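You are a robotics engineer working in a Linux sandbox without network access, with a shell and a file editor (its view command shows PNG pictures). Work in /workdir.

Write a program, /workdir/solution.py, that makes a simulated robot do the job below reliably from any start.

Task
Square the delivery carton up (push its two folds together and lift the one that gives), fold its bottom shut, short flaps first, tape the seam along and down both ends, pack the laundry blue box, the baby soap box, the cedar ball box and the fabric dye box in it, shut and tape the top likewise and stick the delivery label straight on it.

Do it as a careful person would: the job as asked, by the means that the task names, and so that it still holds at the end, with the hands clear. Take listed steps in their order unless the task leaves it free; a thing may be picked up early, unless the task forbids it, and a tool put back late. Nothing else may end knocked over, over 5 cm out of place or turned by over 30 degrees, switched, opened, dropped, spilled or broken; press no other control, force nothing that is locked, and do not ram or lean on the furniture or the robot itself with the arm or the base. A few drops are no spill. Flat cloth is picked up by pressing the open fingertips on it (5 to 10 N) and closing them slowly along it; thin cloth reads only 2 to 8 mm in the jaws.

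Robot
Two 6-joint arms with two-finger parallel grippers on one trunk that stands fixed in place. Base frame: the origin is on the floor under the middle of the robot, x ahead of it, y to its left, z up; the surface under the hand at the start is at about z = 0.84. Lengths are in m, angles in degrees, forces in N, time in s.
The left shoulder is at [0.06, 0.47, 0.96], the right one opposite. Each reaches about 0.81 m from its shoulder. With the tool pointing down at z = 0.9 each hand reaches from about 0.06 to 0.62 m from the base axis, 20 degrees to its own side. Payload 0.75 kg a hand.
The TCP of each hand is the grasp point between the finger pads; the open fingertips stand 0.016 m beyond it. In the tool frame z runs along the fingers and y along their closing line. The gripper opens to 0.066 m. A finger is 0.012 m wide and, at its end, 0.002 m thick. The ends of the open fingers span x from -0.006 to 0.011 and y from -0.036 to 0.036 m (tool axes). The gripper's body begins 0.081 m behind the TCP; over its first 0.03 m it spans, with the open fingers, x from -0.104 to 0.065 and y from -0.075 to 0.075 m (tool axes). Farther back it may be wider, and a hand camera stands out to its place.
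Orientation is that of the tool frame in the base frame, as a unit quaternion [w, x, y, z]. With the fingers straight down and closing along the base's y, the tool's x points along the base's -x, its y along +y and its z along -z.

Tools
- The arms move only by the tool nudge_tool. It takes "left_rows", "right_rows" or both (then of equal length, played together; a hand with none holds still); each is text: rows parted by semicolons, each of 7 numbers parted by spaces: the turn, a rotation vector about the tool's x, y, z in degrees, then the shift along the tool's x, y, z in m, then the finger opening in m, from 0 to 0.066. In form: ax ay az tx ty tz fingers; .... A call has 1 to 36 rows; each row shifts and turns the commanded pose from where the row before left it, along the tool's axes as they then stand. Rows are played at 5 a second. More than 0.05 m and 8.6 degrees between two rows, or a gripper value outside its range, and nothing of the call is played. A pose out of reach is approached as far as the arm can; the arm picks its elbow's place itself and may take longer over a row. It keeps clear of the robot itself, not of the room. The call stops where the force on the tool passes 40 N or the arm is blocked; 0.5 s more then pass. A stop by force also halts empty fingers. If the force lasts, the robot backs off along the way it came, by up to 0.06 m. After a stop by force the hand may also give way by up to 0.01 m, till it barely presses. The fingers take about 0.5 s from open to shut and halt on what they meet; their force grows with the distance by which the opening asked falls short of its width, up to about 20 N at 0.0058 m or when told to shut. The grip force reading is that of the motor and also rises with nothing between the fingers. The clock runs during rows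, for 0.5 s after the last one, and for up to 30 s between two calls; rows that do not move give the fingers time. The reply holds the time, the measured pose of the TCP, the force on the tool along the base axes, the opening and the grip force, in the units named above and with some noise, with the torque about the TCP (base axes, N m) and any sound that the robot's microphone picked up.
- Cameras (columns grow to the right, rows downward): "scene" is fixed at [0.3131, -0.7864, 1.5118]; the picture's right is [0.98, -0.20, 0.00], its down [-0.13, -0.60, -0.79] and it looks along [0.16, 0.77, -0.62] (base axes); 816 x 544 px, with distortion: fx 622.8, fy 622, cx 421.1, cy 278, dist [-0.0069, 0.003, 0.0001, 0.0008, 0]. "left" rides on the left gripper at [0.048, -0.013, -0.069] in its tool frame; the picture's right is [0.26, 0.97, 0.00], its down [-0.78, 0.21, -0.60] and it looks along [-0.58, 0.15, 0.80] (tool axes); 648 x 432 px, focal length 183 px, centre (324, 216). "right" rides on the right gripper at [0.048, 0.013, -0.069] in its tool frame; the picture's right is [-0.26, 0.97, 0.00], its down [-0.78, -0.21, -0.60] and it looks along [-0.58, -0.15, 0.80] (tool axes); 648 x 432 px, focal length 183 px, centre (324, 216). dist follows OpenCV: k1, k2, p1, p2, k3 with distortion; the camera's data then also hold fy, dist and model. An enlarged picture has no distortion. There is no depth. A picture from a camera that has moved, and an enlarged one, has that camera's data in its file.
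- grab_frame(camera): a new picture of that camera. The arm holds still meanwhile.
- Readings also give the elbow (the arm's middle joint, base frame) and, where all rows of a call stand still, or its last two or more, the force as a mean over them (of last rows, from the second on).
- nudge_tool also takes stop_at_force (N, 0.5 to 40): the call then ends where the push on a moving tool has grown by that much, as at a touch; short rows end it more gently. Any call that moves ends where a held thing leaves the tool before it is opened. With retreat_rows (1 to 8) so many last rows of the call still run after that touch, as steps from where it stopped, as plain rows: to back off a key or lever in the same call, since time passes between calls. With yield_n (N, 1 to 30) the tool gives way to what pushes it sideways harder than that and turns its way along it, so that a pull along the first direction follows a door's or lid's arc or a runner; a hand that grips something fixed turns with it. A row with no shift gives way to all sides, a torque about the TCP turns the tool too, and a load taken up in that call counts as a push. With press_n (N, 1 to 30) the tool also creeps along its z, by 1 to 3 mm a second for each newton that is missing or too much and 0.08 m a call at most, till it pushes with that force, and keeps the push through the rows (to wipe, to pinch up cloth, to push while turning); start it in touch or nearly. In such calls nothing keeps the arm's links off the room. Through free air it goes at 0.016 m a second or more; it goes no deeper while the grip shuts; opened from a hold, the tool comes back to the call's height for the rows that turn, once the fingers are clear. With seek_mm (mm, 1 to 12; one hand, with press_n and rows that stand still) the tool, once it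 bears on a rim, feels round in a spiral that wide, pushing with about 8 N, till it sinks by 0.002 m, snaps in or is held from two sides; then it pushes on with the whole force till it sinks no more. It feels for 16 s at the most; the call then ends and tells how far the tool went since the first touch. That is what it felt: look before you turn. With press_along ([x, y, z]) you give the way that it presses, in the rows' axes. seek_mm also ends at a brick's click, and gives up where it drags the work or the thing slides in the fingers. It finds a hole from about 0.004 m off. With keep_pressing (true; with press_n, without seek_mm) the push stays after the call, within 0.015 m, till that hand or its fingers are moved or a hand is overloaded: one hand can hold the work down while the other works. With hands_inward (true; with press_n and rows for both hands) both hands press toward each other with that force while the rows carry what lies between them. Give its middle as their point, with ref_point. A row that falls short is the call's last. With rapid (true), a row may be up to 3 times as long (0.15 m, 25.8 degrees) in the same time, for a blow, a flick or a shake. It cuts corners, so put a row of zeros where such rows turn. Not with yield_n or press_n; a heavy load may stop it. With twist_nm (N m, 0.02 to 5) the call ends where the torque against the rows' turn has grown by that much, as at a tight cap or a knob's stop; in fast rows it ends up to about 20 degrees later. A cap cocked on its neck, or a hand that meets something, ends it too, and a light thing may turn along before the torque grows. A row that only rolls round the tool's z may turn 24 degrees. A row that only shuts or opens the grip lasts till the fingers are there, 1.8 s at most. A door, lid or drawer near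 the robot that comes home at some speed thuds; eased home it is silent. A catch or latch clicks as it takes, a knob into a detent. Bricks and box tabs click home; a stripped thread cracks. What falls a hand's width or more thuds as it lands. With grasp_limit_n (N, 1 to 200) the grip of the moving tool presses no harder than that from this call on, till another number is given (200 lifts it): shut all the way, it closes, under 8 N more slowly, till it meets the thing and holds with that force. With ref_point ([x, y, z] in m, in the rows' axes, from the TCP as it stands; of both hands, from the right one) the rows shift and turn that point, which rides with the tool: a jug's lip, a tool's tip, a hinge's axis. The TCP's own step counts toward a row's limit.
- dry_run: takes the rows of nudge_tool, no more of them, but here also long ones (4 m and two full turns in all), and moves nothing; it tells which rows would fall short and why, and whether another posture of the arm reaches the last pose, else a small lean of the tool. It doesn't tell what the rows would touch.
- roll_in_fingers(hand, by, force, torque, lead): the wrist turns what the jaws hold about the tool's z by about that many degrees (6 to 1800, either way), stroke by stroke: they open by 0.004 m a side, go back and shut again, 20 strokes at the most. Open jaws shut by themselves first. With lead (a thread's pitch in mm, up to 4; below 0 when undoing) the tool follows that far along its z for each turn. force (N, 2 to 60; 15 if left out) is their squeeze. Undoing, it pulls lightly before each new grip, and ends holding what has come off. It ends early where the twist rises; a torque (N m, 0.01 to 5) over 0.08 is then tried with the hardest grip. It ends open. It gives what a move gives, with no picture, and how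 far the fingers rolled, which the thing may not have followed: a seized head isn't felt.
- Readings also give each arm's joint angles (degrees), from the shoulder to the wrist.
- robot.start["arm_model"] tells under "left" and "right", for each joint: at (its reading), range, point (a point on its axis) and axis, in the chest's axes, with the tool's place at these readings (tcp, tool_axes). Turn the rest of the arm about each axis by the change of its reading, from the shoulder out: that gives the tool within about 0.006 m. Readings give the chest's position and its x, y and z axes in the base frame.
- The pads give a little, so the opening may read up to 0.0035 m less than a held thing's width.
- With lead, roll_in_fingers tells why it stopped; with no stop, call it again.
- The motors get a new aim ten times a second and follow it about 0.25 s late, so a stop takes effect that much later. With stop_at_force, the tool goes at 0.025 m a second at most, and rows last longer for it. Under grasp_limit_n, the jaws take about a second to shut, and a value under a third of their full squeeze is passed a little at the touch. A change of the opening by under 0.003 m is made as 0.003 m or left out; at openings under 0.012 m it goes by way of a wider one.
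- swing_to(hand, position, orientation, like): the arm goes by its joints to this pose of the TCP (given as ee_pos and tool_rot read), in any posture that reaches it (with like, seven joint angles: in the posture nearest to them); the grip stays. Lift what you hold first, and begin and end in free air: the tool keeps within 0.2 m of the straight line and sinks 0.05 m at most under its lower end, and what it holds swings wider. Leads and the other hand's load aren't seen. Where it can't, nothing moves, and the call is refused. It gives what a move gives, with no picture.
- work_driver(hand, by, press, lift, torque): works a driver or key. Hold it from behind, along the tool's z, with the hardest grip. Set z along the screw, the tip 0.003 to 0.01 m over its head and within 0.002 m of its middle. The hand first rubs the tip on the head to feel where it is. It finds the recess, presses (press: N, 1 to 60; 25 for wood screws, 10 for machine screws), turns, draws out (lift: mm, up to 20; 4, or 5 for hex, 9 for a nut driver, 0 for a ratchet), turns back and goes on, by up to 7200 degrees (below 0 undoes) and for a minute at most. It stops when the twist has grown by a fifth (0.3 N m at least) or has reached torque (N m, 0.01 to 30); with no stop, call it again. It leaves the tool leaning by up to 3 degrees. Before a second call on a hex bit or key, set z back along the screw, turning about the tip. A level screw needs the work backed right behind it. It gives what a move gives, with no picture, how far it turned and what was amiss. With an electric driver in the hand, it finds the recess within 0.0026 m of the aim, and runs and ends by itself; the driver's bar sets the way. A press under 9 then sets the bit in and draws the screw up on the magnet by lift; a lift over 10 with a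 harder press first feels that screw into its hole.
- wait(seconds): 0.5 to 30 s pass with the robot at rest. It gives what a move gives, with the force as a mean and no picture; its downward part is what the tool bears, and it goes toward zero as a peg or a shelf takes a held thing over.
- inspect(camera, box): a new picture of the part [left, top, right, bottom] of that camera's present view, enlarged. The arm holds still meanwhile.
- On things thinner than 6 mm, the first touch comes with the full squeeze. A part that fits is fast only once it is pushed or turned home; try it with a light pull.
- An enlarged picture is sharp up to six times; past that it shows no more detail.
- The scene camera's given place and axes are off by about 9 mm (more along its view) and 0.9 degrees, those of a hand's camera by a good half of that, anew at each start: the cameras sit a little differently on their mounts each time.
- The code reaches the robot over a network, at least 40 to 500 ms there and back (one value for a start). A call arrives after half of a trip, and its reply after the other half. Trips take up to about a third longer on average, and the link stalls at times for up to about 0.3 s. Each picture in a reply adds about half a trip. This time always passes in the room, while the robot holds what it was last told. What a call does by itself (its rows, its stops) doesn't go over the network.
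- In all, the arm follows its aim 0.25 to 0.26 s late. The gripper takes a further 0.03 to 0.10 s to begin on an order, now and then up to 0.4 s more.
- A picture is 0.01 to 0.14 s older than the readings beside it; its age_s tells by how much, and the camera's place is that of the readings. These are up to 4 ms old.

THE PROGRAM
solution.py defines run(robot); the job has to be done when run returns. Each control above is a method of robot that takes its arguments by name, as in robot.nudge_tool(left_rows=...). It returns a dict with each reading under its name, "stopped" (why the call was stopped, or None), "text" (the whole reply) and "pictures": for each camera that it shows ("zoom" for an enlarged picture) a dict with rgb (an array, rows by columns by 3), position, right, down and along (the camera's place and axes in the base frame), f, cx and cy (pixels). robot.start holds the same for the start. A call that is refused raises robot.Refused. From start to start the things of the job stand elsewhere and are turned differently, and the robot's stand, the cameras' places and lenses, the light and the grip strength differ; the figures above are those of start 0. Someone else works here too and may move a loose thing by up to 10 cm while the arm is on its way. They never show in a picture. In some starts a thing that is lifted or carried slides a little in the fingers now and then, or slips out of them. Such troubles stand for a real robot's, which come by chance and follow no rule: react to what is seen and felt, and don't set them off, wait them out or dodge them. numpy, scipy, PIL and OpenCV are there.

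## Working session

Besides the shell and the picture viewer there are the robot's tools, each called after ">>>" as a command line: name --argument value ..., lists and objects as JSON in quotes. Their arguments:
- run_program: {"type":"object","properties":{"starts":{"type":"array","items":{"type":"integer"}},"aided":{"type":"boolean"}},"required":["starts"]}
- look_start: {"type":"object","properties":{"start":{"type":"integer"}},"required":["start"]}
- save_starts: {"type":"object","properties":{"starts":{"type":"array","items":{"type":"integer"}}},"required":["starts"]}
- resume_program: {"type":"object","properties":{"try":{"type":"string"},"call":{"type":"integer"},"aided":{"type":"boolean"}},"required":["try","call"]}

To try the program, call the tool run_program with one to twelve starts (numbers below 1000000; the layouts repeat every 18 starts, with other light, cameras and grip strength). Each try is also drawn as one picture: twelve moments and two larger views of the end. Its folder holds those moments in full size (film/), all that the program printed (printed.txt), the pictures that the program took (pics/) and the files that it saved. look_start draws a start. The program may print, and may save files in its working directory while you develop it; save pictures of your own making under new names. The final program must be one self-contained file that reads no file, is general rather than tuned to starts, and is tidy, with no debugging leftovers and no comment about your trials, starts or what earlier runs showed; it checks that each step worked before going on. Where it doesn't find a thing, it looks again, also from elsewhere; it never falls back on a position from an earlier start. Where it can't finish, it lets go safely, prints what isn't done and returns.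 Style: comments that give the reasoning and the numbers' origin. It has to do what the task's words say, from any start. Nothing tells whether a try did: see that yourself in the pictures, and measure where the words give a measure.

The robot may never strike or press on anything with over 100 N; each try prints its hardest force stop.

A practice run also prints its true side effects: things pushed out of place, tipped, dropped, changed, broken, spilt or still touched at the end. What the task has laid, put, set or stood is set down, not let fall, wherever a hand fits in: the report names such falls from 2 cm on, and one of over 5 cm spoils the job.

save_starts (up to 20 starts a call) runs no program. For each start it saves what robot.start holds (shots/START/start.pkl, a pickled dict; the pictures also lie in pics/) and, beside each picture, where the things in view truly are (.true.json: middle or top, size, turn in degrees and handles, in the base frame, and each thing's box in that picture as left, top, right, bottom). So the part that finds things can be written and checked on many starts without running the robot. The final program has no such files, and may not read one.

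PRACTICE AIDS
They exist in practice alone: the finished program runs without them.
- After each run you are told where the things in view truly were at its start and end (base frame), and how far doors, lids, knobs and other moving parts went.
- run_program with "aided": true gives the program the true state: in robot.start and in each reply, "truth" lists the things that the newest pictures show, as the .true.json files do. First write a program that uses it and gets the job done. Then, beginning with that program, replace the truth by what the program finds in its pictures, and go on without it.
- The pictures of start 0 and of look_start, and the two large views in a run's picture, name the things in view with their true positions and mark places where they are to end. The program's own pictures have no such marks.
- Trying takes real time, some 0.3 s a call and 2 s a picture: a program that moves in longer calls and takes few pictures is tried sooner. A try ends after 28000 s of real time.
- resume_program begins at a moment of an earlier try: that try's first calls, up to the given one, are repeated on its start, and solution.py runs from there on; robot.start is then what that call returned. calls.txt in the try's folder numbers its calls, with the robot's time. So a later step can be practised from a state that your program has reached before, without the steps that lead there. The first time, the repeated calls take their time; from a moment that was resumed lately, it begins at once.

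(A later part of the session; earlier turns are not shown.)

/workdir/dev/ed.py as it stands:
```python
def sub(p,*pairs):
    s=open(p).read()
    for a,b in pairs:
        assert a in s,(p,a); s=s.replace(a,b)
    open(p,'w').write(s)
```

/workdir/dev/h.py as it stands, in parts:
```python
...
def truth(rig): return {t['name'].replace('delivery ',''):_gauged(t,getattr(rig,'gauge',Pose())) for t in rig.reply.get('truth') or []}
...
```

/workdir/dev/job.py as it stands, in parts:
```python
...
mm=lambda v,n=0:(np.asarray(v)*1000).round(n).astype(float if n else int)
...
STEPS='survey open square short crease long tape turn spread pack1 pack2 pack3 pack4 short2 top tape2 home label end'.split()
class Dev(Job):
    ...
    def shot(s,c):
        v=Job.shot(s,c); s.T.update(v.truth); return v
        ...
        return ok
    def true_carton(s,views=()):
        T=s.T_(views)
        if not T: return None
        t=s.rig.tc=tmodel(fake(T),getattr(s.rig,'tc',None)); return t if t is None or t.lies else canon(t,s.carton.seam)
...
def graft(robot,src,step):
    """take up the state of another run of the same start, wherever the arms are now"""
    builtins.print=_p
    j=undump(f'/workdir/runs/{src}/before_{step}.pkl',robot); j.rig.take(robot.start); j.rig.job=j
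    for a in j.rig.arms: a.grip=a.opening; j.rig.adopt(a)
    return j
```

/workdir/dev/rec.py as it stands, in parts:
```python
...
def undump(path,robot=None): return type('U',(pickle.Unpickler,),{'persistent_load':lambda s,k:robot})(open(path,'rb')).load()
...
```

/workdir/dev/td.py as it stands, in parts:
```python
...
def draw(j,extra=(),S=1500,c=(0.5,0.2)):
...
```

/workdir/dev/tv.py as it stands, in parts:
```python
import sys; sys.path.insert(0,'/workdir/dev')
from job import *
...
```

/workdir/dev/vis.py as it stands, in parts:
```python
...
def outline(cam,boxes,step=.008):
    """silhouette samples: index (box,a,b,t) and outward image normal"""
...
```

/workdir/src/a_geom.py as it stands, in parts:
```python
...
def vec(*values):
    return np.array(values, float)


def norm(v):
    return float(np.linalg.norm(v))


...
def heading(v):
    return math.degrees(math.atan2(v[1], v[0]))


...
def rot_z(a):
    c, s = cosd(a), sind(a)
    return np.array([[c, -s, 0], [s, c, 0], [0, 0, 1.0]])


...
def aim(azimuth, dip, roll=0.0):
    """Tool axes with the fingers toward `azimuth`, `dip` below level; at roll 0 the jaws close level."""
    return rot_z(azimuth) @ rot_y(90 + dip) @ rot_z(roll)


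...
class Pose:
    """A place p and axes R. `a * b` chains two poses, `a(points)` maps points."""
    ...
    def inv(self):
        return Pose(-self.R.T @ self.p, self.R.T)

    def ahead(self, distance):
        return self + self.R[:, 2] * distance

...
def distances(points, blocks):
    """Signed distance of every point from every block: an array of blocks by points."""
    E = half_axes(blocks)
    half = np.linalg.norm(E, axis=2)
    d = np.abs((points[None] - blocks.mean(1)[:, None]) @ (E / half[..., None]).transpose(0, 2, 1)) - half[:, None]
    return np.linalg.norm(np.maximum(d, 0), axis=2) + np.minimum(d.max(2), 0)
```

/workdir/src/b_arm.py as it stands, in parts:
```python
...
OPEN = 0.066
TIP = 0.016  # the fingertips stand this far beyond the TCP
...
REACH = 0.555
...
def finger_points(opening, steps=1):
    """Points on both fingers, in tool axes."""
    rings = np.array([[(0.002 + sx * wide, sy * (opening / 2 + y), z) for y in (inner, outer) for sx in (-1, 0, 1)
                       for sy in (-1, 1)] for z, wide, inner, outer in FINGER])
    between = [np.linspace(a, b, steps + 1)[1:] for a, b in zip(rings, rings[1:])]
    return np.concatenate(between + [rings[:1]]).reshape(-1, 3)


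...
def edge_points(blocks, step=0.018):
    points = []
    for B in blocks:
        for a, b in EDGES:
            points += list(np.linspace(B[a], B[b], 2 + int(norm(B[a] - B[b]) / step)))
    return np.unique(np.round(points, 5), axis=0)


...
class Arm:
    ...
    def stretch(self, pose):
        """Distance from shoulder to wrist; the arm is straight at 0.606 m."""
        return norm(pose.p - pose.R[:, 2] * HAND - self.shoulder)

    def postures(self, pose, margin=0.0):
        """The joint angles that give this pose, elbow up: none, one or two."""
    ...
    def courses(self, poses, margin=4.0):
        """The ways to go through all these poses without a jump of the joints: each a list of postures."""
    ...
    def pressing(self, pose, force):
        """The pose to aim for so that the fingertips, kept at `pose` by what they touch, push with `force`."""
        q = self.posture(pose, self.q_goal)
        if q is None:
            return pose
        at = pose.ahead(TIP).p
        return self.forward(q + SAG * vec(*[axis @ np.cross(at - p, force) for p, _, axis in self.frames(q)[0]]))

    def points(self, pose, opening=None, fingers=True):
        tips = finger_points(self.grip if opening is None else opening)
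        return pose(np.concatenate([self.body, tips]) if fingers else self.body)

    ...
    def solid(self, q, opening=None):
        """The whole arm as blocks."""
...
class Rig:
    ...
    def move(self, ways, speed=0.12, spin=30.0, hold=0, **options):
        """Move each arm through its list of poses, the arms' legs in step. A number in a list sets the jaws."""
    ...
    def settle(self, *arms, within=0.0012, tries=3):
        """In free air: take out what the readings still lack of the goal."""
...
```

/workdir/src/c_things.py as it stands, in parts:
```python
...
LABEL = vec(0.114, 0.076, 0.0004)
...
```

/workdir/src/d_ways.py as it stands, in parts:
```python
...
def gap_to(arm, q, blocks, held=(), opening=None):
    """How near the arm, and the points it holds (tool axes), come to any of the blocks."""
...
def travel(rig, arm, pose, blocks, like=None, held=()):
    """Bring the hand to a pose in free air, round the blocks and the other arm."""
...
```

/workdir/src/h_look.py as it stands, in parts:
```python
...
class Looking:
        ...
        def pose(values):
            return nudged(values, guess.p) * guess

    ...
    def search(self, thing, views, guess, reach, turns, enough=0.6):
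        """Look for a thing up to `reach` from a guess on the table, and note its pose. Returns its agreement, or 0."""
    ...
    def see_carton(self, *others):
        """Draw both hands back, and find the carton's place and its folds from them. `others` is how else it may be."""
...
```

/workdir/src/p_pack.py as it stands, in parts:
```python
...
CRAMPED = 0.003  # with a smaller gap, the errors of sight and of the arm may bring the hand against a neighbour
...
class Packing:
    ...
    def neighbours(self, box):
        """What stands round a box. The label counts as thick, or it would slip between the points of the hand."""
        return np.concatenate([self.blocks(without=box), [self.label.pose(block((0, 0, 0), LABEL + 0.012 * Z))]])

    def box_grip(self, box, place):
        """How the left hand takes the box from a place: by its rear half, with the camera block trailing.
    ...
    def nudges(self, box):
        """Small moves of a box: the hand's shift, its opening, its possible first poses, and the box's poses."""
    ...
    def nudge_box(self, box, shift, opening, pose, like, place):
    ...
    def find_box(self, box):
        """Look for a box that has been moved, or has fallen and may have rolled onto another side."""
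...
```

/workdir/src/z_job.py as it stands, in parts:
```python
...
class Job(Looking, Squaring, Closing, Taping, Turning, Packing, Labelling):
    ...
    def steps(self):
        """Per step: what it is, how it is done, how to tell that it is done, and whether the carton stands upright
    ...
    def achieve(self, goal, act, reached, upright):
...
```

```bash
cd /workdir; sed -n 355,385p runs/133_start3008/calls.txt | cut -c1-150; cat runs/133_start3008/printed.txt | head -20; ls runs/134_start3008/*.pkl | head -30; cat > solution.py <<'E'
import sys; sys.path.insert(0,'/workdir/dev')
from job import *
def run(robot):
    j=graft(robot,'134_start3008','pack1'); j.verbose=True
    nb=j.nudge_box
    def nudge(box,shift,opening,pose,like,place):
        print('nudge',mm(shift),opening,'h%.0f'%heading(pose.R[:,2]),'to',mm(place.p),round(heading(place.R[:,0]))); nb(box,shift,opening,pose,like,place)
    j.nudge_box=nudge
    j.achieve(*j.steps()[STEPS.index('pack1')-1])
    print('done',robot._n)
E
```

```text
355 638.4 s nudge_tool
356 642.6 s nudge_tool
357 653.5 s wait
358 656.2 s nudge_tool
359 657.8 s swing_to
360 658.2 s grab_frame
361 659.9 s swing_to
362 660.2 s grab_frame
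363 660.8 s grab_frame
364 664.7 s swing_to
365 665.0 s grab_frame
366 667.5 s swing_to
367 667.9 s grab_frame
368 668.5 s grab_frame
369 672.0 s swing_to
370 672.3 s grab_frame
371 674.0 s nudge_tool
372 675.1 s nudge_tool
373 676.4 s nudge_tool
374 677.5 s nudge_tool
375 680.0 s nudge_tool
376 682.3 s swing_to
377 682.7 s grab_frame
378 684.4 s swing_to
379 684.8 s grab_frame
380 685.3 s grab_frame
381 689.0 s swing_to
382 689.4 s grab_frame
383 691.1 s nudge_tool
384 692.1 s nudge_tool
385 693.4 s nudge_tool
pack the laundry blue box: a move was stopped: stopped in row 1 (left hand): the force on the tool passed its limit at 45 N (the readings are from after the stop); the commanded pose is now the measured one
pack the laundry blue box: a move was stopped: stopped in row 1 (left hand): the force on the tool passed its limit at 41 N (the readings are from after the stop); the commanded pose is now the measured one
pack the laundry blue box: a move was stopped: stopped in row 1 (left hand): the force on the tool passed its limit at 43 N (the readings are from after the stop); the commanded pose is now the measured one
pack the laundry blue box: a move was stopped: stopped in row 1 (left hand): the force on the tool passed its limit at 41 N (the readings are from after the stop); the commanded pose is now the measured one
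pack the laundry blue box: a move was stopped: stopped in row 1 (left hand): the force on the tool passed its limit at 44 N (the readings are from after the stop); the commanded pose is now the measured one
pack the laundry blue box: a move was stopped: stopped in row 1 (left hand): the force on the tool passed its limit at 42 N (the readings are from after the stop); the commanded pose is now the measured one
Stopped, because six tries to pack the laundry blue box failed. Not done: pack the laundry blue box, pack the baby soap box, pack the cedar ball box, pack the fabric dye box, fold the short top flaps, fold the long top flaps, tape the top, put the tape gun back, stick the label on.
runs/134_start3008/before_crease.pkl
runs/134_start3008/before_long.pkl
runs/134_start3008/before_open.pkl
runs/134_start3008/before_pack1.pkl
runs/134_start3008/before_pack2.pkl
runs/134_start3008/before_pack3.pkl
runs/134_start3008/before_pack4.pkl
runs/134_start3008/before_short.pkl
runs/134_start3008/before_short2.pkl
runs/134_start3008/before_spread.pkl
runs/134_start3008/before_square.pkl
runs/134_start3008/before_survey.pkl
runs/134_start3008/before_tape.pkl
runs/134_start3008/before_turn.pkl
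runs/134_start3008/trace.pkl
runs/134_start3008/trouble_426.pkl
```

>>> resume_program --try "133_start3008" --call 368 --aided true

```text
start 3008: the program crashed; ended at 671 s after 3 calls; force stops 0; side effects: none; picture: runs/137_start3008/film.png
truly, at the start (base frame, m): laundry blue box middle [0.489, 0.25, 0.869], turned -90.0 degrees; delivery carton inside top [0.45, -0.065, 0.918], turned -90.0 degrees; baby soap box middle [0.489, 0.14, 0.868], turned -90.0 degrees; cedar ball box middle [0.404, 0.25, 0.87], turned -90.0 degrees; fabric dye box middle [0.404, 0.14, 0.867], turned -90.0 degrees; delivery label middle [0.614, 0.195, 0.926], turned -90.0 degrees; goods board middle [0.534, 0.195, 0.845], turned -90.0 degrees; delivery carton front bottom flap middle [0.406, -0.065, 0.842], turned to 0.0 degrees (shut 90.0, open 0.0); delivery carton left bottom flap middle [0.41, -0.03, 0.848], turned to 0.0 degrees (shut 90.0, open 0.0); delivery carton back bottom flap middle [0.406, -0.215, 0.851], turned to 0.0 degrees (shut 90.0, open 0.0); delivery carton right bottom flap middle [0.41, -0.25, 0.844], turned to -0.0 degrees (shut 90.0, open 0.0); label feeder middle [0.64, 0.194, 0.888], turned -90.0 degrees; delivery carton left wall middle [0.495, -0.03, 0.848], turned to 2.0 degrees (shut 90.0, open 0.0); delivery carton back wall middle [0.495, -0.215, 0.851], turned to 178.0 degrees (shut 90.0, open 0.0); delivery carton right wall middle [0.495, -0.25, 0.844], turned to 2.0 degrees (shut 90.0, open 0.0); delivery carton left top flap middle [0.58, -0.03, 0.848], turned to 0.0 degrees (shut 90.0, open 0.0)
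truly, at the end (base frame, m): delivery carton middle [0.331, -0.183, 0.892], turned 132.0 degrees; laundry blue box middle [0.549, 0.217, 0.869], turned -90.0 degrees; delivery carton inside top [0.387, -0.131, 0.848], turned 132.0 degrees; baby soap box middle [0.489, 0.14, 0.868], turned -90.0 degrees; cedar ball box middle [0.404, 0.25, 0.87], turned -90.0 degrees; fabric dye box middle [0.404, 0.14, 0.867], turned -90.0 degrees; delivery label middle [0.614, 0.195, 0.926], turned -90.0 degrees; goods board middle [0.534, 0.195, 0.845], turned -90.0 degrees; delivery carton front top flap middle [0.315, -0.198, 0.975], turned to -34.2 degrees (shut 90.0, open 0.0); label feeder middle [0.64, 0.194, 0.888], turned -90.0 degrees; delivery carton left top flap middle [0.461, -0.212, 0.977], turned to 1.2 degrees (shut 90.0, open 0.0); delivery carton right top flap middle [0.312, -0.048, 0.977], turned to 1.3 degrees (shut 90.0, open 0.0); delivery carton left wall middle [0.462, -0.213, 0.892], turned to 88.6 degrees (shut 90.0, open 0.0); delivery carton back top flap middle [0.459, -0.061, 0.973], turned to -37.8 degrees (shut 90.0, open 0.0); delivery carton right wall middle [0.311, -0.047, 0.892], turned to 88.6 degrees (shut 90.0, open 0.0); delivery carton left bottom flap middle [0.435, -0.185, 0.846], turned to 89.9 degrees (shut 90.0, open 0.0)
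truly, parts that move: delivery carton front bottom flap turns from 90 (shut) to 0 (open) degrees: 0 at the start, 0 to 0 on the way, 0 at the end; delivery carton left bottom flap turns from 90 (shut) to 0 (open) degrees: 0 at the start, 0 to 89.9 on the way, 89.9 at the end; delivery carton back bottom flap turns from 90 (shut) to 0 (open) degrees: 0 at the start, 0 to 0 on the way, 0 at the end; delivery carton right bottom flap turns from 90 (shut) to 0 (open) degrees: -0 at the start, -0 to -0 on the way, -0 at the end; delivery carton left wall turns from 90 (shut) to 0 (open) degrees: 2 at the start, 2 to 88.6 on the way, 88.6 at the end; delivery carton back wall turns from 90 (shut) to 0 (open) degrees: 178 at the start, 178 to 178 on the way, 178 at the end; delivery carton right wall turns from 90 (shut) to 0 (open) degrees: 2 at the start, 2 to 88.6 on the way, 88.6 at the end; delivery carton left top flap turns from 90 (shut) to 0 (open) degrees: 0 at the start, 0 to 1.2 on the way, 1.2 at the end
```

```bash
cd /workdir; cat runs/137_start3008/log.txt; tail -20 runs/137_start3008/printed.txt; ls runs/137_start3008
```

```text
[4] see laundry 0.00 err [-59.4 33. -0. ] yaw 0.1
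Traceback (most recent call last):

 File "<frozen runpy>", line 203, in _run_module_as_main

 File "<frozen runpy>", line 88, in _run_code


 File "solution.py", line 9, in run
 j.achieve(*j.steps()[STEPS.index('pack1')-1])
 ~~~~~~~~~^^^^^^^^^^^^^^^^^^^^^^^^^^^^^^^^^^^^

 File "/workdir/src/z_job.py", line 72, in achieve
 self.attempt(goal, act)
 ~~~~~~~~~~~~^^^^^^^^^^^

 File "/workdir/src/z_job.py", line 82, in attempt
 act()
 ~~~^^

 File "/workdir/src/z_job.py", line 40, in <lambda>
 return f'pack the {box.name}', lambda: self.pack(box, end, side), lambda: not box.pose, True
 ~~~~~~~~~^^^^^^^^^^^^^^^^

 File "/workdir/src/p_pack.py", line 261, in pack
 self.pick_box(box)
 ~~~~~~~~~~~~~^^^^^

 File "/workdir/src/p_pack.py", line 146, in pick_box
 elif self.reach_for_box(box, pose, like):
 ~~~~~~~~~~~~~~~~~~^^^^^^^^^^^^^^^^^

 File "/workdir/src/p_pack.py", line 156, in reach_for_box
 if not self.stays(box, left):
 ~~~~~~~~~~^^^^^^^^^^^

 File "/workdir/src/h_look.py", line 172, in stays
 return self.search(thing, [self.shot(arm.name)], before, 0.01, (0,), enough) and np.abs(
 ~~~~~~~~~~~^^^^^^^^^^^^^^^^^^^^^^^^^^^^^^^^^^^^^^^^^^^^^^^^^^^^^^^^^^

 File "/workdir/src/h_look.py", line 111, in search
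 self.seen(thing, views, pose, agreement)
 ~~~~~~~~~^^^^^^^^^^^^^^^^^^^^^^^^^^^^^^^

 File "/workdir/dev/job.py", line 50, in seen
 s.log(thing.name+'_held'*bool(thing.holder),views,thing,pose,P)
 ~~~~~^^^^^^^^^^^^^^^^^^^^^^^^^^^^^^^^^^^^^^^^^^^^^^^^^^^^^^^^^^

 File "/workdir/dev/job.py", line 35, in log
 os.makedirs('looks',exist_ok=True); dump((s,views,*more),'looks/%03d_%s.pkl'%(s.robot._n,tag.replace(' ','_')),s.rig)
 ~~~~^^^^^^^^^^^^^^^^^^^^^^^^^^^^^^^^^^^^^^^^^^^^^^^^^^^^^^^^^^^^^^^^^^^^^^^^^^^^^

 File "/workdir/dev/rec.py", line 13, in dump
 r=rig.reply; rig.reply={'truth':r.get('truth')}; _P(open(path,'wb')).dump(obj); rig.reply=r
 ~~~~~~~~~~~~~~~~~~~~~~~~^^^^^

AttributeError: Can't get local object 'run.<locals>.nudge'

calls.txt
film
film.png
log.txt
looks
pics
printed.txt
solution.py
texts.txt
trace.pkl
```

```bash
cd /workdir; python3 - <<'E'
import sys; sys.path.insert(0,'dev')
from ed import sub
sub('dev/job.py',("    def true_carton(s,views=()):","""    def nudge_box(s,box,shift,opening,pose,like,place):
        print('nudge',mm(shift),opening,'h%.0f d%.0f'%(heading(pose.R[:,2]),math.degrees(math.asin(-pose.R[2,2]))),'to',mm(place.p),round(heading(place.R[:,0]))); Job.nudge_box(s,box,shift,opening,pose,like,place)
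    def true_carton(s,views=()):"""))
E
cat > solution.py <<'E'
import sys; sys.path.insert(0,'/workdir/dev')
from job import *
def run(robot):
    j=graft(robot,'134_start3008','pack1'); j.verbose=True
    j.achieve(*j.steps()[STEPS.index('pack1')-1])
    print('done',robot._n)
E
```

```text
(no output)
```

>>> resume_program --try "133_start3008" --call 368 --aided true

```text
start 3008: the program ran to its end; ended at 813 s after 80 calls; force stops 0; side effects: none; picture: runs/138_start3008/film.png
truly, at the start (base frame, m): laundry blue box middle [0.489, 0.25, 0.869], turned -90.0 degrees; delivery carton inside top [0.45, -0.065, 0.918], turned -90.0 degrees; baby soap box middle [0.489, 0.14, 0.868], turned -90.0 degrees; cedar ball box middle [0.404, 0.25, 0.87], turned -90.0 degrees; fabric dye box middle [0.404, 0.14, 0.867], turned -90.0 degrees; delivery label middle [0.614, 0.195, 0.926], turned -90.0 degrees; goods board middle [0.534, 0.195, 0.845], turned -90.0 degrees; delivery carton front bottom flap middle [0.406, -0.065, 0.842], turned to 0.0 degrees (shut 90.0, open 0.0); delivery carton left bottom flap middle [0.41, -0.03, 0.848], turned to 0.0 degrees (shut 90.0, open 0.0); delivery carton back bottom flap middle [0.406, -0.215, 0.851], turned to 0.0 degrees (shut 90.0, open 0.0); delivery carton right bottom flap middle [0.41, -0.25, 0.844], turned to -0.0 degrees (shut 90.0, open 0.0); label feeder middle [0.64, 0.194, 0.888], turned -90.0 degrees; delivery carton left wall middle [0.495, -0.03, 0.848], turned to 2.0 degrees (shut 90.0, open 0.0); delivery carton back wall middle [0.495, -0.215, 0.851], turned to 178.0 degrees (shut 90.0, open 0.0); delivery carton right wall middle [0.495, -0.25, 0.844], turned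 to 2.0 degrees (shut 90.0, open 0.0); delivery carton left top flap middle [0.58, -0.03, 0.848], turned to 0.0 degrees (shut 90.0, open 0.0)
truly, at the end (base frame, m): delivery carton middle [0.331, -0.183, 0.892], turned 132.0 degrees; laundry blue box middle [0.384, -0.073, 0.865], turned -51.0 degrees; delivery carton inside top [0.387, -0.132, 0.848], turned 132.0 degrees; baby soap box middle [0.489, 0.14, 0.868], turned -90.0 degrees; cedar ball box middle [0.404, 0.25, 0.87], turned -90.0 degrees; fabric dye box middle [0.404, 0.14, 0.867], turned -90.0 degrees; delivery label middle [0.614, 0.194, 0.926], turned -90.0 degrees; delivery carton right top flap middle [0.311, -0.048, 0.977], turned to 1.3 degrees (shut 90.0, open 0.0); delivery carton front top flap middle [0.315, -0.198, 0.975], turned to -34.2 degrees (shut 90.0, open 0.0); delivery carton back top flap middle [0.459, -0.061, 0.973], turned to -37.8 degrees (shut 90.0, open 0.0); delivery carton right wall middle [0.311, -0.048, 0.892], turned to 88.6 degrees (shut 90.0, open 0.0); delivery carton left top flap middle [0.461, -0.212, 0.977], turned to 1.2 degrees (shut 90.0, open 0.0); delivery carton back wall middle [0.442, -0.077, 0.892], turned to 91.4 degrees (shut 90.0, open 0.0); delivery carton right bottom flap middle [0.337, -0.075, 0.846], turned to 89.9 degrees (shut 90.0, open 0.0); delivery carton left wall middle [0.462, -0.213, 0.892], turned to 88.6 degrees (shut 90.0, open 0.0); delivery carton back bottom flap middle [0.414, -0.103, 0.842], turned to 90.0 degrees (shut 90.0, open 0.0)
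truly, parts that move: delivery carton front bottom flap turns from 90 (shut) to 0 (open) degrees: 0 at the start, 0 to 90.2 on the way, 90.2 at the end; delivery carton left bottom flap turns from 90 (shut) to 0 (open) degrees: 0 at the start, 0 to 89.9 on the way, 89.9 at the end; delivery carton back bottom flap turns from 90 (shut) to 0 (open) degrees: 0 at the start, 0 to 90 on the way, 90 at the end; delivery carton right bottom flap turns from 90 (shut) to 0 (open) degrees: -0 at the start, -0 to 89.9 on the way, 89.9 at the end; delivery carton left wall turns from 90 (shut) to 0 (open) degrees: 2 at the start, 2 to 88.6 on the way, 88.6 at the end; delivery carton back wall turns from 90 (shut) to 0 (open) degrees: 178 at the start, 91.4 to 178 on the way, 91.4 at the end; delivery carton right wall turns from 90 (shut) to 0 (open) degrees: 2 at the start, 2 to 88.6 on the way, 88.6 at the end; delivery carton left top flap turns from 90 (shut) to 0 (open) degrees: 0 at the start, 0 to 1.2 on the way, 1.2 at the end
```

```bash
cd /workdir; cat runs/138_start3008/log.txt; tail -20 runs/138_start3008/printed.txt
```

```text
[4] see laundry 0.02 err [-67.2 45.7 -0. ] yaw 1.7
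[7] see laundry 0.88 err [-0.2 -0.8 -0. ] yaw -0.9
[7] see laundry 0.78 err [-2.1 -0.5 2.9] yaw 2.8
nudge [-30 -39 0] 0.0 h-92 d50 to [538 188 869] -62
[20] see laundry 0.93 err [0.1 -1. -0. ] yaw -0.6
[20] see laundry 0.80 err [-1.6 -1. 2.9] yaw 3.1
nudge [-12 59 0] 0.056 h-70 d34 to [538 251 869] -78
[32] see laundry 0.85 err [-0.7 -0.9 -0. ] yaw 0.5
[32] see laundry 0.77 err [-2.3 -0.8 3. ] yaw 2.2
nudge [-6 29 0] 0.056 h-78 d55 to [533 273 869] -78
[44] see laundry 0.84 err [-1.1 -1.1 -0. ] yaw 0.8
[44] see laundry 0.78 err [-3.2 -0.9 3. ] yaw 1.8
[46] see laundry 0.95 err [-0.6 -1. -0.2] yaw 0.5
[50] see laundry 0.91 err [-0.9 -0.5 -0.3] yaw 0.3
[58] see laundry held 0.98 err [0.3 -0.7 -1.5] yaw 0.2 tilt 10
[66] see carton 0.88 [387 -134 892] s 132 sh 88 [-37 4 -34 -1] err [1. -1.2 -0.2] -0.1 -0.5 [1 2 0 -2]
[68] see laundry held 0.94 err [-1.2 0.2 0.5] yaw 0.2 tilt 17
packed laundry blue box 0.5867346938775511
[81] see carton 0.86 [386 -134 892] s 131 sh 88 [-37 1 -34 1] err [-0.1 -0.7 -0. ] -0.3 -0.4 [0 0 0 0]
done 81
```

```bash
cd /workdir; cat runs/133_start3004/printed.txt | cut -c1-140 | head; sed -n 398,420p runs/133_start3004/calls.txt | cut -c1-150; cat runs/135*/solution.py | head -20;  cat runs/136*/solution.py | head -30; ls runs/134_start3004/before*
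```

```text
pack the baby soap box: a move was stopped: stopped in row 1 (left hand): the force on the tool passed its limit at 47 N (the readings are f
pack the baby soap box: a move was stopped: stopped in row 1 (left hand): the force on the tool passed its limit at 46 N (the readings are f
pack the baby soap box: a move was stopped: stopped in row 1 (left hand): the force on the tool passed its limit at 49 N (the readings are f
pack the baby soap box: a move was stopped: stopped in row 1 (left hand): the force on the tool passed its limit at 40 N (the readings are f
pack the baby soap box: a move was stopped: stopped in row 1 (left hand): the force on the tool passed its limit at 48 N (the readings are f
pack the baby soap box: a move was stopped: stopped in row 1 (left hand): the force on the tool passed its limit at 43 N (the readings are f
Stopped, because six tries to pack the baby soap box failed. Not done: pack the baby soap box, pack the cedar ball box, pack the fabric dye 
398 610.5 s grab_frame
399 611.7 s nudge_tool
400 613.8 s swing_to
401 613.9 s grab_frame
402 614.1 s grab_frame
403 617.5 s swing_to
404 617.8 s grab_frame
405 619.1 s nudge_tool
406 620.1 s nudge_tool
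407 621.2 s nudge_tool
408 622.1 s nudge_tool
409 624.4 s nudge_tool
410 626.5 s swing_to
411 626.7 s grab_frame
412 628.1 s swing_to
413 628.2 s grab_frame
414 628.5 s grab_frame
415 631.7 s swing_to
416 632.8 s swing_to
417 633.0 s grab_frame
418 634.1 s nudge_tool
419 635.0 s nudge_tool
420 636.2 s nudge_tool
import sys; sys.path.insert(0,'/workdir/dev')
from job import *
def run(robot):
    j=graft(robot,'134_start3008','pack1'); rig,L=j.rig,j.left; box=j.boxes[0]
    j.see_carton(); j.find_box(box)
    def show(tag):
        v=j.shot('left'); t=v.truth.get(box.name); print(tag,t and (mm(t['centre']),t['yaw'],t['tilt']),'tip',mm(L.pose.ahead(TIP).p),'goal',mm(L.goal.ahead(TIP).p),L.force)
    top=box.pose.p+vec(0.008,0,box.size[2]/2); R=aim(0,45,180)
    P=tip(top,R); print(gap_to(L,L.posture(P,L.q),j.blocks(without=box)), gap_to(L,L.posture(tip(top,aim(0,45)),L.q),j.blocks(without=box)))
    P=tip(top+0.004*Z,aim(0,45))
    j.travel(L,P.ahead(-0.05),0.025); rig.move({L:P+0.006*Z},speed=0.05); rig.settle(L); show('over')
    down=L.pressing(P,-4*Z); rig.move({L:down},speed=0.03); show('pressed')
    for k in range(1,5):
        rig.move({L:L.pressing(P-X*0.015*k,-4*Z)},speed=0.04); show(k)
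    rig.move({L:P-X*0.06+0.05*Z}); show('off')
import sys; sys.path.insert(0,'/workdir/dev')
from job import *
def run(robot):
    j=graft(robot,'134_start3005','tape'); rig,R=j.rig,j.right; g=j.gun; R.grip=0.
    j.gun_home=g.pose; g.pose=j.overhanging(g.pose.p[1])
    deep=j.over_handle(g.pose,HANDLE[0],GUN_DEPTH); now=R.pose; R.pose=deep; j.carry(R,g,.2,-GUN_DEPTH); R.pose=now
    print('opening',R.opening); j.show_gun(); dump(j,'before_x.pkl',rig)
    low=j.overhanging(g.pose.p[1])*g.in_hand.inv(); print(low.p,low.R[:,2],[q.round() for z in (0,.025,.09) for q in R.postures(low+z*Z)])
    q=R.posture(low+.09*Z,FROM_ABOVE); print(q is not None and gap_to(R,q,j.blocks(),j.held['right']))
runs/134_start3004/before_crease.pkl
runs/134_start3004/before_long.pkl
runs/134_start3004/before_open.pkl
runs/134_start3004/before_pack1.pkl
runs/134_start3004/before_pack2.pkl
runs/134_start3004/before_pack3.pkl
runs/134_start3004/before_pack4.pkl
runs/134_start3004/before_short.pkl
runs/134_start3004/before_short2.pkl
runs/134_start3004/before_spread.pkl
runs/134_start3004/before_square.pkl
runs/134_start3004/before_survey.pkl
runs/134_start3004/before_tape.pkl
runs/134_start3004/before_turn.pkl
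```

```bash
cd /workdir; cat >> dev/job.py <<'E'
def cramp(j,box,target,rounds=4):
    """slide a box toward a target (offset from the label's near end), to practise freeing it"""
    L=j.left; goal=j.label.pose((-LABEL[0]/2,0,0))[:2]+target
    for _ in range(rounds):
        others=j.neighbours(box); outline=edge_points(box.parts,.01); outline=outline[outline[:,2]>0]; best=[]
        for shift,opening,starts,places in sorted(j.nudges(box),key=lambda n:norm(n[3][-1].p[:2]-goal)+(0 if n[1] else .012)):
            if norm(places[-1].p[:2]-goal)>norm(box.pose.p[:2]-goal)-.008: break
            if min(distances(p(outline),others).min() for p in places)<.005: continue
            for pose in starts:
                way=[pose,pose+shift,pose+shift/2,pose.ahead(-.04),pose.ahead(-.04)+shift]
                like=max(map(L.stretch,way))<REACH and next((c[3] for c in L.courses(way) if all(gap_to(L,q,others,opening=opening)>CRAMPED for q in c)),None)
                if isinstance(like,np.ndarray): best=(shift,opening,pose,like,places[-1]); break
            if best: break
        if not best: break
        j.nudge_box(box,*best); j.find_box(box)
    print('CRAMPED at',mm(box.pose.p[:2]-goal+target),'gap',mm(j.box_grip(box,box.pose)[0]))
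E
cat > solution.py <<'E'
import sys; sys.path.insert(0,'/workdir/dev')
from job import *
def run(robot):
    j=graft(robot,'134_start3004','pack2'); j.verbose=True
    j.see_carton()
    j.achieve(*j.steps()[STEPS.index('pack2')-1])
    for k,t in ((2,(-.01,0.0)),(3,(-.005,-.07))):
        cramp(j,j.boxes[k],vec(*t),5)
        j.achieve(*j.steps()[STEPS.index('pack%d'%(k+1))-1])
    print('done',robot._n)
E
```

```text
(no output)
```

>>> resume_program --try "133_start3004" --call 404 --aided true

```text
start 3004: the program crashed; ended at 664 s after 40 calls; force stops 0; side effects: none; picture: runs/139_start3004/film.png
truly, at the start (base frame, m): delivery carton middle [0.445, -0.115, 0.842], turned -90.0 degrees; laundry blue box middle [0.432, 0.196, 0.869], turned -92.0 degrees; delivery carton inside top [0.4, -0.115, 0.918], turned -90.0 degrees; baby soap box middle [0.427, 0.086, 0.868], turned -92.0 degrees; cedar ball box middle [0.347, 0.199, 0.87], turned -92.0 degrees; fabric dye box middle [0.342, 0.089, 0.867], turned -92.0 degrees; delivery label middle [0.554, 0.136, 0.926], turned -92.0 degrees; delivery carton left bottom flap middle [0.36, -0.08, 0.848], turned to 0.0 degrees (shut 90.0, open 0.0); delivery carton front bottom flap middle [0.356, -0.115, 0.842], turned to 0.0 degrees (shut 90.0, open 0.0); delivery carton left wall middle [0.445, -0.08, 0.848], turned to 2.0 degrees (shut 90.0, open 0.0); delivery carton back bottom flap middle [0.356, -0.265, 0.851], turned to 0.0 degrees (shut 90.0, open 0.0); delivery carton back wall middle [0.445, -0.265, 0.851], turned to 178.0 degrees (shut 90.0, open 0.0); delivery carton left top flap middle [0.53, -0.08, 0.848], turned to 0.0 degrees (shut 90.0, open 0.0); delivery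 carton front top flap middle [0.534, -0.115, 0.842], turned to 0.0 degrees (shut 90.0, open 0.0); goods board middle [0.474, 0.139, 0.845], turned -92.0 degrees; delivery carton back top flap middle [0.534, -0.265, 0.851], turned to 0.0 degrees (shut 90.0, open 0.0)
truly, at the end (base frame, m): delivery carton middle [0.283, -0.177, 0.892], turned 133.0 degrees; laundry blue box middle [0.331, -0.066, 0.865], turned -52.0 degrees; baby soap box middle [0.491, 0.057, 0.868], turned -79.0 degrees; cedar ball box middle [0.347, 0.199, 0.87], turned -92.0 degrees; fabric dye box middle [0.342, 0.089, 0.867], turned -92.0 degrees; delivery label middle [0.554, 0.136, 0.926], turned -92.0 degrees; delivery carton right top flap middle [0.261, -0.041, 0.977], turned to 1.1 degrees (shut 90.0, open 0.0); delivery carton front top flap middle [0.267, -0.192, 0.974], turned to -36.0 degrees (shut 90.0, open 0.0); delivery carton back top flap middle [0.408, -0.05, 0.973], turned to -39.4 degrees (shut 90.0, open 0.0); delivery carton right wall middle [0.26, -0.04, 0.892], turned to 87.4 degrees (shut 90.0, open 0.0); delivery carton left top flap middle [0.413, -0.203, 0.977], turned to 1.1 degrees (shut 90.0, open 0.0); delivery carton back wall middle [0.391, -0.067, 0.892], turned to 92.6 degrees (shut 90.0, open 0.0); delivery carton right bottom flap middle [0.287, -0.067, 0.846], turned to 90.0 degrees (shut 90.0, open 0.0); delivery carton left wall middle [0.414, -0.203, 0.892], turned to 87.4 degrees (shut 90.0, open 0.0); delivery carton front bottom flap middle [0.311, -0.151, 0.842], turned to 90.3 degrees (shut 90.0, open 0.0); delivery carton back bottom flap middle [0.363, -0.093, 0.842], turned to 90.1 degrees (shut 90.0, open 0.0)
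truly, parts that move: delivery carton left bottom flap turns from 90 (shut) to 0 (open) degrees: 0 at the start, 0 to 156.2 on the way, 91.6 at the end; delivery carton front bottom flap turns from 90 (shut) to 0 (open) degrees: 0 at the start, -0.1 to 90.4 on the way, 90.3 at the end; delivery carton left wall turns from 90 (shut) to 0 (open) degrees: 2 at the start, 2 to 131.6 on the way, 87.4 at the end; delivery carton back bottom flap turns from 90 (shut) to 0 (open) degrees: 0 at the start, 0 to 90.4 on the way, 90.1 at the end; delivery carton back wall turns from 90 (shut) to 0 (open) degrees: 178 at the start, 48.4 to 178 on the way, 92.6 at the end; delivery carton left top flap turns from 90 (shut) to 0 (open) degrees: 0 at the start, 0 to 1.1 on the way, 1.1 at the end; delivery carton front top flap turns from 90 (shut) to 0 (open) degrees: 0 at the start, -63.6 to 0.8 on the way, -36 at the end; delivery carton back top flap turns from 90 (shut) to 0 (open) degrees: 0 at the start, -69.5 to 6.6 on the way, -39.4 at the end
```

```bash
cd /workdir; cat runs/139_start3004/log.txt; tail -20 runs/139_start3004/printed.txt
```

```text
[9] see carton 0.79 [334 -127 892] s 133 sh 87 [-38 2 -36 2] err [0.9 -0. -0.7] -0.1 -0.1 [2 1 0 1]
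[12] see baby 0.00 err [-63.3 11.2 -0. ] yaw -3.2
[15] see baby 0.94 err [0.8 -0.1 0. ] yaw 0.0
[15] see baby 0.70 err [-4.8 1.3 6.1] yaw -2.2
nudge [-29 -40 0] 0.0 h-54 d50 to [477 43 868] -64
[27] see baby 0.87 err [-0.2 0.5 0. ] yaw 0.7
[27] see baby 0.54 err [0.6 1.5 6. ] yaw 1.9
! pack the baby soap box: the hand does not fit round the baby soap box
 at call 27 pick_box:145 < pack:261 < <lambda>:40 < attempt:82
[34] see carton 0.82 [333 -127 892] s 133 sh 87 [-38 2 -36 2] err [0.6 0.2 -0.6] -0.1 -0.3 [1 1 0 0]
! pack the baby soap box: not yet
! pack the baby soap box: the hand does not fit round the baby soap box
 at call 34 pick_box:145 < pack:261 < <lambda>:40 < attempt:82
[41] see carton 0.78 [334 -126 892] s 133 sh 87 [-38 2 -37 1] err [0.6 0.4 -0.6] -0.1 -0.4 [1 1 -1 0]
! pack the baby soap box: not yet
! pack the baby soap box: the hand does not fit round the baby soap box
 at call 41 pick_box:145 < pack:261 < <lambda>:40 < attempt:82
Traceback (most recent call last):

 File "/workdir/src/z_job.py", line 82, in attempt
 act()
 ~~~^^

 File "/workdir/src/z_job.py", line 40, in <lambda>
 return f'pack the {box.name}', lambda: self.pack(box, end, side), lambda: not box.pose, True
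 ~~~~~~~~~^^^^^^^^^^^^^^^^

 File "/workdir/src/p_pack.py", line 261, in pack
 self.pick_box(box)
 ~~~~~~~~~~~~~^^^^^

 File "/workdir/src/p_pack.py", line 145, in pick_box
 raise Trouble(f'the hand does not fit round the {box.name}')

a_geom.Trouble: the hand does not fit round the baby soap box


During handling of the above exception, another exception occurred:


Traceback (most recent call last):

 File "<frozen runpy>", line 203, in _run_module_as_main

 File "<frozen runpy>", line 88, in _run_code


 File "solution.py", line 6, in run
 j.achieve(*j.steps()[STEPS.index('pack2')-1])
 ~~~~~~~~~^^^^^^^^^^^^^^^^^^^^^^^^^^^^^^^^^^^^

 File "/workdir/src/z_job.py", line 72, in achieve
 self.attempt(goal, act)
 ~~~~~~~~~~~~^^^^^^^^^^^

 File "/workdir/src/z_job.py", line 85, in attempt
 self.troubled()
 ~~~~~~~~~~~~~^^

 File "/workdir/dev/job.py", line 24, in troubled
 if s.troubles>s.patience: raise SystemError('enough')
 ^^^^^^^^^^^^^^^^^^^^^^^^^^^

SystemError: enough
```

```bash
cd /workdir/dev; cat > /tmp/why.py <<'E'
import sys; sys.path.insert(0,'/workdir/dev')
from td import *
j=undump('/workdir/runs/139_start3004/trouble_027.pkl',None); j.left.grip=OPEN
b=j.boxes[1]; L=j.left; o=j.neighbours(b)
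g,b.pose,pose,q=j.box_grip(b,b.pose); print(g)
shift,op,pinches,places=next(j.nudges(b)); res=[]
for p in pinches:
    for q in L.postures(p,4):
        P=L.points(p,op); D=distances(P,o); bk,i=np.unravel_index(D.argmin(),D.shape)
        res.append((gap_to(L,q,o,opening=op),L.stretch(p),heading(p.R[:,2]),math.degrees(math.asin(-p.R[2,2])),bk,p.inv()(P[i]),D.min(),q))
res=[r for r in res if r[1]<.575]
res.sort(key=lambda r:-r[0])
for r in res[:10]: print(mm(r[0]),mm(r[1]),'h%.0f d%.0f'%r[2:4],r[4],mm(r[5]),mm(r[6]))
ims=[draw(j,[(L.solid(r[-1],op),(0,0,255))],c=(j.table_edge+.16,j.boards[1].pose.p[1]-.05),S=2000) for r in (res[0],res[3])]
cv2.imwrite('/tmp/m.png',np.hstack(ims))
E
python3 /tmp/why.py
```

```text
-0.0050598245489320405
0 562 h-35 d76 19 [-19 -35 -35] 0
0 562 h-35 d76 19 [ 23  35 -35] 0
-2 419 h-65 d35 24 [-25  57 -50] -2
-2 419 h-65 d35 24 [-25  57 -50] -2
-2 447 h-50 d51 24 [-19  35 -35] -2
-2 447 h-50 d51 24 [-19  35 -35] -2
-3 507 h-42 d62 24 [ 29  57 -50] -3
-3 532 h-64 d67 19 [-15 -48 -20] -3
-4 469 h-50 d51 24 [  2 -54 -35] -4
-4 469 h-50 d51 24 [  2 -54 -35] -4
```

View /tmp/m.png

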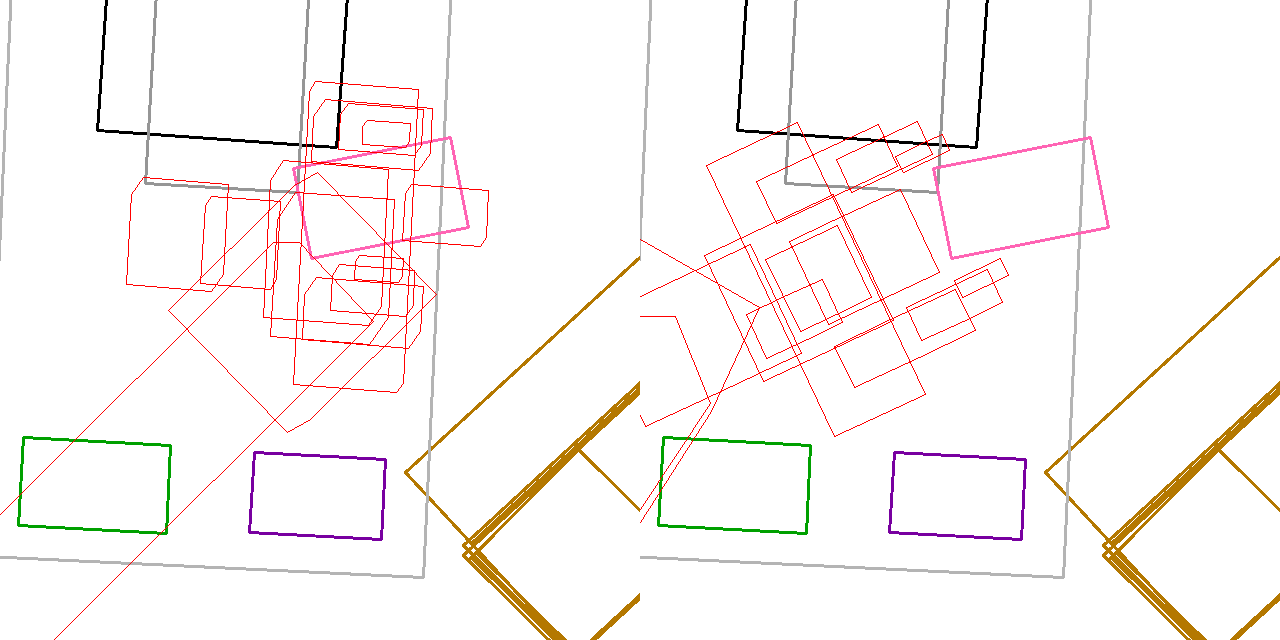

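```bash
cd /workdir; grep -hE "see (laundry|baby|cedar|fabric) +0\.[0-4]" runs/*/log.txt /dev/null -H | awk '{print}' | grep -v held | python3 -c "
import sys,re
seen=set()
for l in sys.stdin:
    m=re.search(r'runs/(\d+)_start(\d+).*see (\w+) +([\d.]+) err \[(.*?)\]',l)
    if not m: continue
    e=[float(x) for x in m[5].split()]
    k=(m[2],m[3])
    if k in seen or abs(e[0])+abs(e[1])<15: continue
    seen.add(k); print(m[1],m[2],m[3],m[4],[-round(x) for x in e])
"; ls runs | wc -l; ls -d runs/*/log.txt | wc -l
```

```text
111 8 laundry 0.00 [63, -2, 0]
116 32 cedar 0.05 [50, 17, 0]
118 47 cedar 0.00 [86, -16, 0]
118 53 laundry 0.00 [66, -4, 0]
125 103 fabric 0.02 [74, 12, 0]
137 3008 laundry 0.00 [59, -33, 0]
139 3004 baby 0.00 [63, -11, 0]
228
85
```

```bash
cd /workdir; cat runs/135_start3008/log.txt | tail -9; cat > solution.py <<'E'
import sys; sys.path.insert(0,'/workdir/dev')
from job import *
def run(robot):
    j=graft(robot,'134_start3004','pack2'); rig,L=j.rig,j.left; box=j.boxes[1]
    j.see_carton(); j.find_box(box)
    def show(tag):
        v=j.shot('left'); t=v.truth.get(box.name); print(tag,t and (mm(t['centre']),t['yaw'],t['tilt']),'tip',mm(L.pose.ahead(TIP).p),'goal',mm(L.goal.ahead(TIP).p),L.force)
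    for inset,F,far in ((.003,5,.03),(.009,5,.03)):
        o=j.neighbours(box); best=[]
        pl=box.pose*Pose(R=rot_z(180*(box.pose.R[0,1]<0)))
        pt=pl((0,box.size[1]/2-inset,box.size[2]/2)); out=pl.R[:,1]
        for sw,dip,roll in itertools.product((0,-15,15,-30),(30,36,42,50),(0,180)):
            R=aim(heading(out)+sw,dip,roll); f=finger_points(.016)@R.T; P=Pose(pt-f[f[:,2]<f[:,2].min()+.0045].mean(0)*(1,1,0)-f[:,2].min()*Z,R)
            way=[P,P-out*far,P+.012*Z-.02*out]
            for c in L.courses(way): best.append((min(gap_to(L,q,o,opening=.016) for q in c),sw,dip,roll,L.stretch(P),P,c[2]))
        best.sort(key=lambda b:-min(b[0],.005)+abs(b[1])/2e4)
        for b in best[:4]: print(mm(b[0]),b[1:4],mm(b[4]))
        P,like=best[0][5:]
        j.travel(L,P+.03*Z-.035*out,0.016,like); rig.move({L:P+.008*Z-.008*out},speed=0.05); rig.settle(L); rig.move({L:P+.004*Z},speed=.03); show('over')
        rig.move({L:L.pressing(P,-F*Z)},speed=0.03); show('pressed')
        for k in (1,2,3):
            rig.move({L:L.pressing(P-out*far*k/3,-F*Z)},speed=0.04); show(k)
        rig.move({L:P-out*far+0.02*Z}); show('off')
        j.find_box(box)
E
```

```text
[9] see laundry 0.78 err [-2.3 -0.7 2.9] yaw 2.0
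-0.002502455540948415 0.013764974613336273
over (array([552, 212, 869]), -90.66644817278662, 0) tip [560 211 898] goal [560 211 897] [-10.8 7.1 1.9]
pressed (array([552, 212, 869]), -90.66644817278662, 0) tip [561 211 893] goal [559 212 885] [0.3 -2.9 11. ]
1 (array([550, 212, 871]), -90.66644817278662, 6) tip [548 212 894] goal [544 212 885] [13.6 -7.4 -0.2]
2 (array([540, 212, 877]), -90.66644817278662, 30) tip [532 212 895] goal [529 212 885] [9.7 -7. 1. ]
3 (array([552, 212, 869]), -90.66644817278662, 0) tip [515 212 886] goal [514 212 886] [12.4 -8.9 -4.5]
4 (array([552, 212, 869]), -90.66644817278662, 0) tip [499 211 885] goal [499 212 886] [10.9 -8.5 -5.1]
off (array([552, 212, 869]), -90.66644817278662, 0) tip [499 210 940] goal [500 211 941] [-1. 1. -7.4]
```

>>> resume_program --try "133_start3004" --call 404 --aided true

```text
start 3004: the program ran to its end; ended at 672 s after 58 calls; force stops 0; side effects: none; picture: runs/140_start3004/film.png
truly, at the start (base frame, m): delivery carton middle [0.445, -0.115, 0.842], turned -90.0 degrees; laundry blue box middle [0.432, 0.196, 0.869], turned -92.0 degrees; delivery carton inside top [0.4, -0.115, 0.918], turned -90.0 degrees; baby soap box middle [0.427, 0.086, 0.868], turned -92.0 degrees; cedar ball box middle [0.347, 0.199, 0.87], turned -92.0 degrees; fabric dye box middle [0.342, 0.089, 0.867], turned -92.0 degrees; delivery label middle [0.554, 0.136, 0.926], turned -92.0 degrees; delivery carton left bottom flap middle [0.36, -0.08, 0.848], turned to 0.0 degrees (shut 90.0, open 0.0); delivery carton front bottom flap middle [0.356, -0.115, 0.842], turned to 0.0 degrees (shut 90.0, open 0.0); delivery carton left wall middle [0.445, -0.08, 0.848], turned to 2.0 degrees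 (shut 90.0, open 0.0); delivery carton back bottom flap middle [0.356, -0.265, 0.851], turned to 0.0 degrees (shut 90.0, open 0.0); delivery carton back wall middle [0.445, -0.265, 0.851], turned to 178.0 degrees (shut 90.0, open 0.0); delivery carton left top flap middle [0.53, -0.08, 0.848], turned to 0.0 degrees (shut 90.0, open 0.0); delivery carton front top flap middle [0.534, -0.115, 0.842], turned to 0.0 degrees (shut 90.0, open 0.0); goods board middle [0.474, 0.139, 0.845], turned -92.0 degrees; delivery carton back top flap middle [0.534, -0.265, 0.851], turned to 0.0 degrees (shut 90.0, open 0.0)
truly, at the end (base frame, m): delivery carton middle [0.278, -0.184, 0.892], turned 133.0 degrees; laundry blue box middle [0.327, -0.072, 0.865], turned -51.0 degrees; baby soap box middle [0.481, 0.075, 0.868], turned -90.0 degrees; cedar ball box middle [0.347, 0.199, 0.87], turned -92.0 degrees; fabric dye box middle [0.342, 0.089, 0.867], turned -92.0 degrees; delivery label middle [0.554, 0.136, 0.926], turned -92.0 degrees; delivery carton front top flap middle [0.262, -0.199, 0.974], turned to -35.9 degrees (shut 90.0, open 0.0); delivery carton back top flap middle [0.403, -0.057, 0.973], turned to -39.4 degrees (shut 90.0, open 0.0); goods board middle [0.474, 0.139, 0.845], turned -92.0 degrees; label feeder middle [0.58, 0.135, 0.888], turned -92.0 degrees; delivery carton left top flap middle [0.408, -0.209, 0.977], turned to 1.1 degrees (shut 90.0, open 0.0); delivery carton right top flap middle [0.256, -0.048, 0.977], turned to 1.1 degrees (shut 90.0, open 0.0); delivery carton back wall middle [0.386, -0.074, 0.892], turned to 92.6 degrees (shut 90.0, open 0.0); delivery carton right wall middle [0.255, -0.047, 0.892], turned to 87.4 degrees (shut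 90.0, open 0.0); delivery carton left wall middle [0.409, -0.21, 0.892], turned to 87.4 degrees (shut 90.0, open 0.0); delivery carton front bottom flap middle [0.306, -0.157, 0.842], turned to 90.3 degrees (shut 90.0, open 0.0)
truly, parts that move: delivery carton left bottom flap turns from 90 (shut) to 0 (open) degrees: 0 at the start, 0 to 91.6 on the way, 91.5 at the end; delivery carton front bottom flap turns from 90 (shut) to 0 (open) degrees: 0 at the start, 0 to 90.3 on the way, 90.3 at the end; delivery carton left wall turns from 90 (shut) to 0 (open) degrees: 2 at the start, 2 to 87.4 on the way, 87.4 at the end; delivery carton back bottom flap turns from 90 (shut) to 0 (open) degrees: 0 at the start, 0 to 90.1 on the way, 90.1 at the end; delivery carton back wall turns from 90 (shut) to 0 (open) degrees: 178 at the start, 92.6 to 178 on the way, 92.6 at the end; delivery carton left top flap turns from 90 (shut) to 0 (open) degrees: 0 at the start, 0 to 1.1 on the way, 1.1 at the end; delivery carton front top flap turns from 90 (shut) to 0 (open) degrees: 0 at the start, -36 to 0 on the way, -35.9 at the end; delivery carton back top flap turns from 90 (shut) to 0 (open) degrees: 0 at the start, -41.7 to 0 on the way, -39.4 at the end
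```

```bash
cd /workdir; cat runs/140_start3004/log.txt; tail -20 runs/140_start3004/printed.txt
```

```text
[9] see carton 0.79 [334 -127 892] s 133 sh 87 [-38 2 -36 2] err [1. 0.1 -0.8] -0.2 -0.2 [2 1 0 1]
[12] see baby 0.94 err [0.4 0.6 -0. ] yaw 0.0
[12] see baby 0.70 err [-5.3 2.1 6.1] yaw -2.1
-2 (0, 50, 0) 520
-2 (0, 50, 0) 520
-2 (0, 50, 180) 517
-2 (0, 50, 180) 517
over (array([489, 68, 868]), -89.464986241216, 0) tip [512 69 894] goal [513 69 894] [-10.7 12.1 1.2]
pressed (array([490, 68, 868]), -89.464986241216, 1) tip [514 67 891] goal [511 70 881] [1.7 -2.4 12.6]
1 (array([488, 68, 868]), -89.464986241216, 0) tip [506 69 892] goal [501 70 882] [12.1 -12. 0.6]
2 (array([485, 68, 868]), -90.464986241216, 0) tip [496 70 892] goal [491 70 882] [11.4 -13. 0.9]
3 (array([483, 68, 868]), -90.464986241216, 0) tip [486 72 892] goal [481 70 882] [11.1 -12.9 0.6]
off (array([483, 68, 868]), -90.464986241216, 0) tip [482 69 909] goal [483 68 910] [0. 1. -7.2]
[34] see baby 0.93 err [-0.4 0.5 0. ] yaw -0.3
[34] see baby 0.53 err [16.8 23.5 6. ] yaw -88.9
2 (0, 50, 0) 510
2 (0, 50, 0) 510
2 (-15, 30, 0) 444
2 (-15, 30, 0) 444
over (array([483, 68, 868]), -90.464986241216, 0) tip [500 69 895] goal [500 68 894] [-10.6 11.4 1.3]
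pressed (array([483, 68, 868]), -90.464986241216, 0) tip [501 68 891] goal [498 70 882] [3.9 -10. 14.1]
1 (array([481, 69, 868]), -90.464986241216, 0) tip [492 70 892] goal [488 70 882] [11.9 -13.8 0.1]
2 (array([479, 69, 868]), -90.464986241216, 0) tip [484 72 892] goal [478 70 882] [11.7 -12.7 0.2]
3 (array([479, 69, 868]), -90.464986241216, 1) tip [474 71 892] goal [468 70 882] [11.3 -10.9 0. ]
off (array([479, 69, 868]), -90.464986241216, 0) tip [471 68 911] goal [470 68 910] [0.2 0.5 -7.9]
[59] see baby 0.95 err [-0.8 0.4 0. ] yaw 0.1
[59] see baby 0.46 err [-1.2 2.3 5.9] yaw -0.8
```

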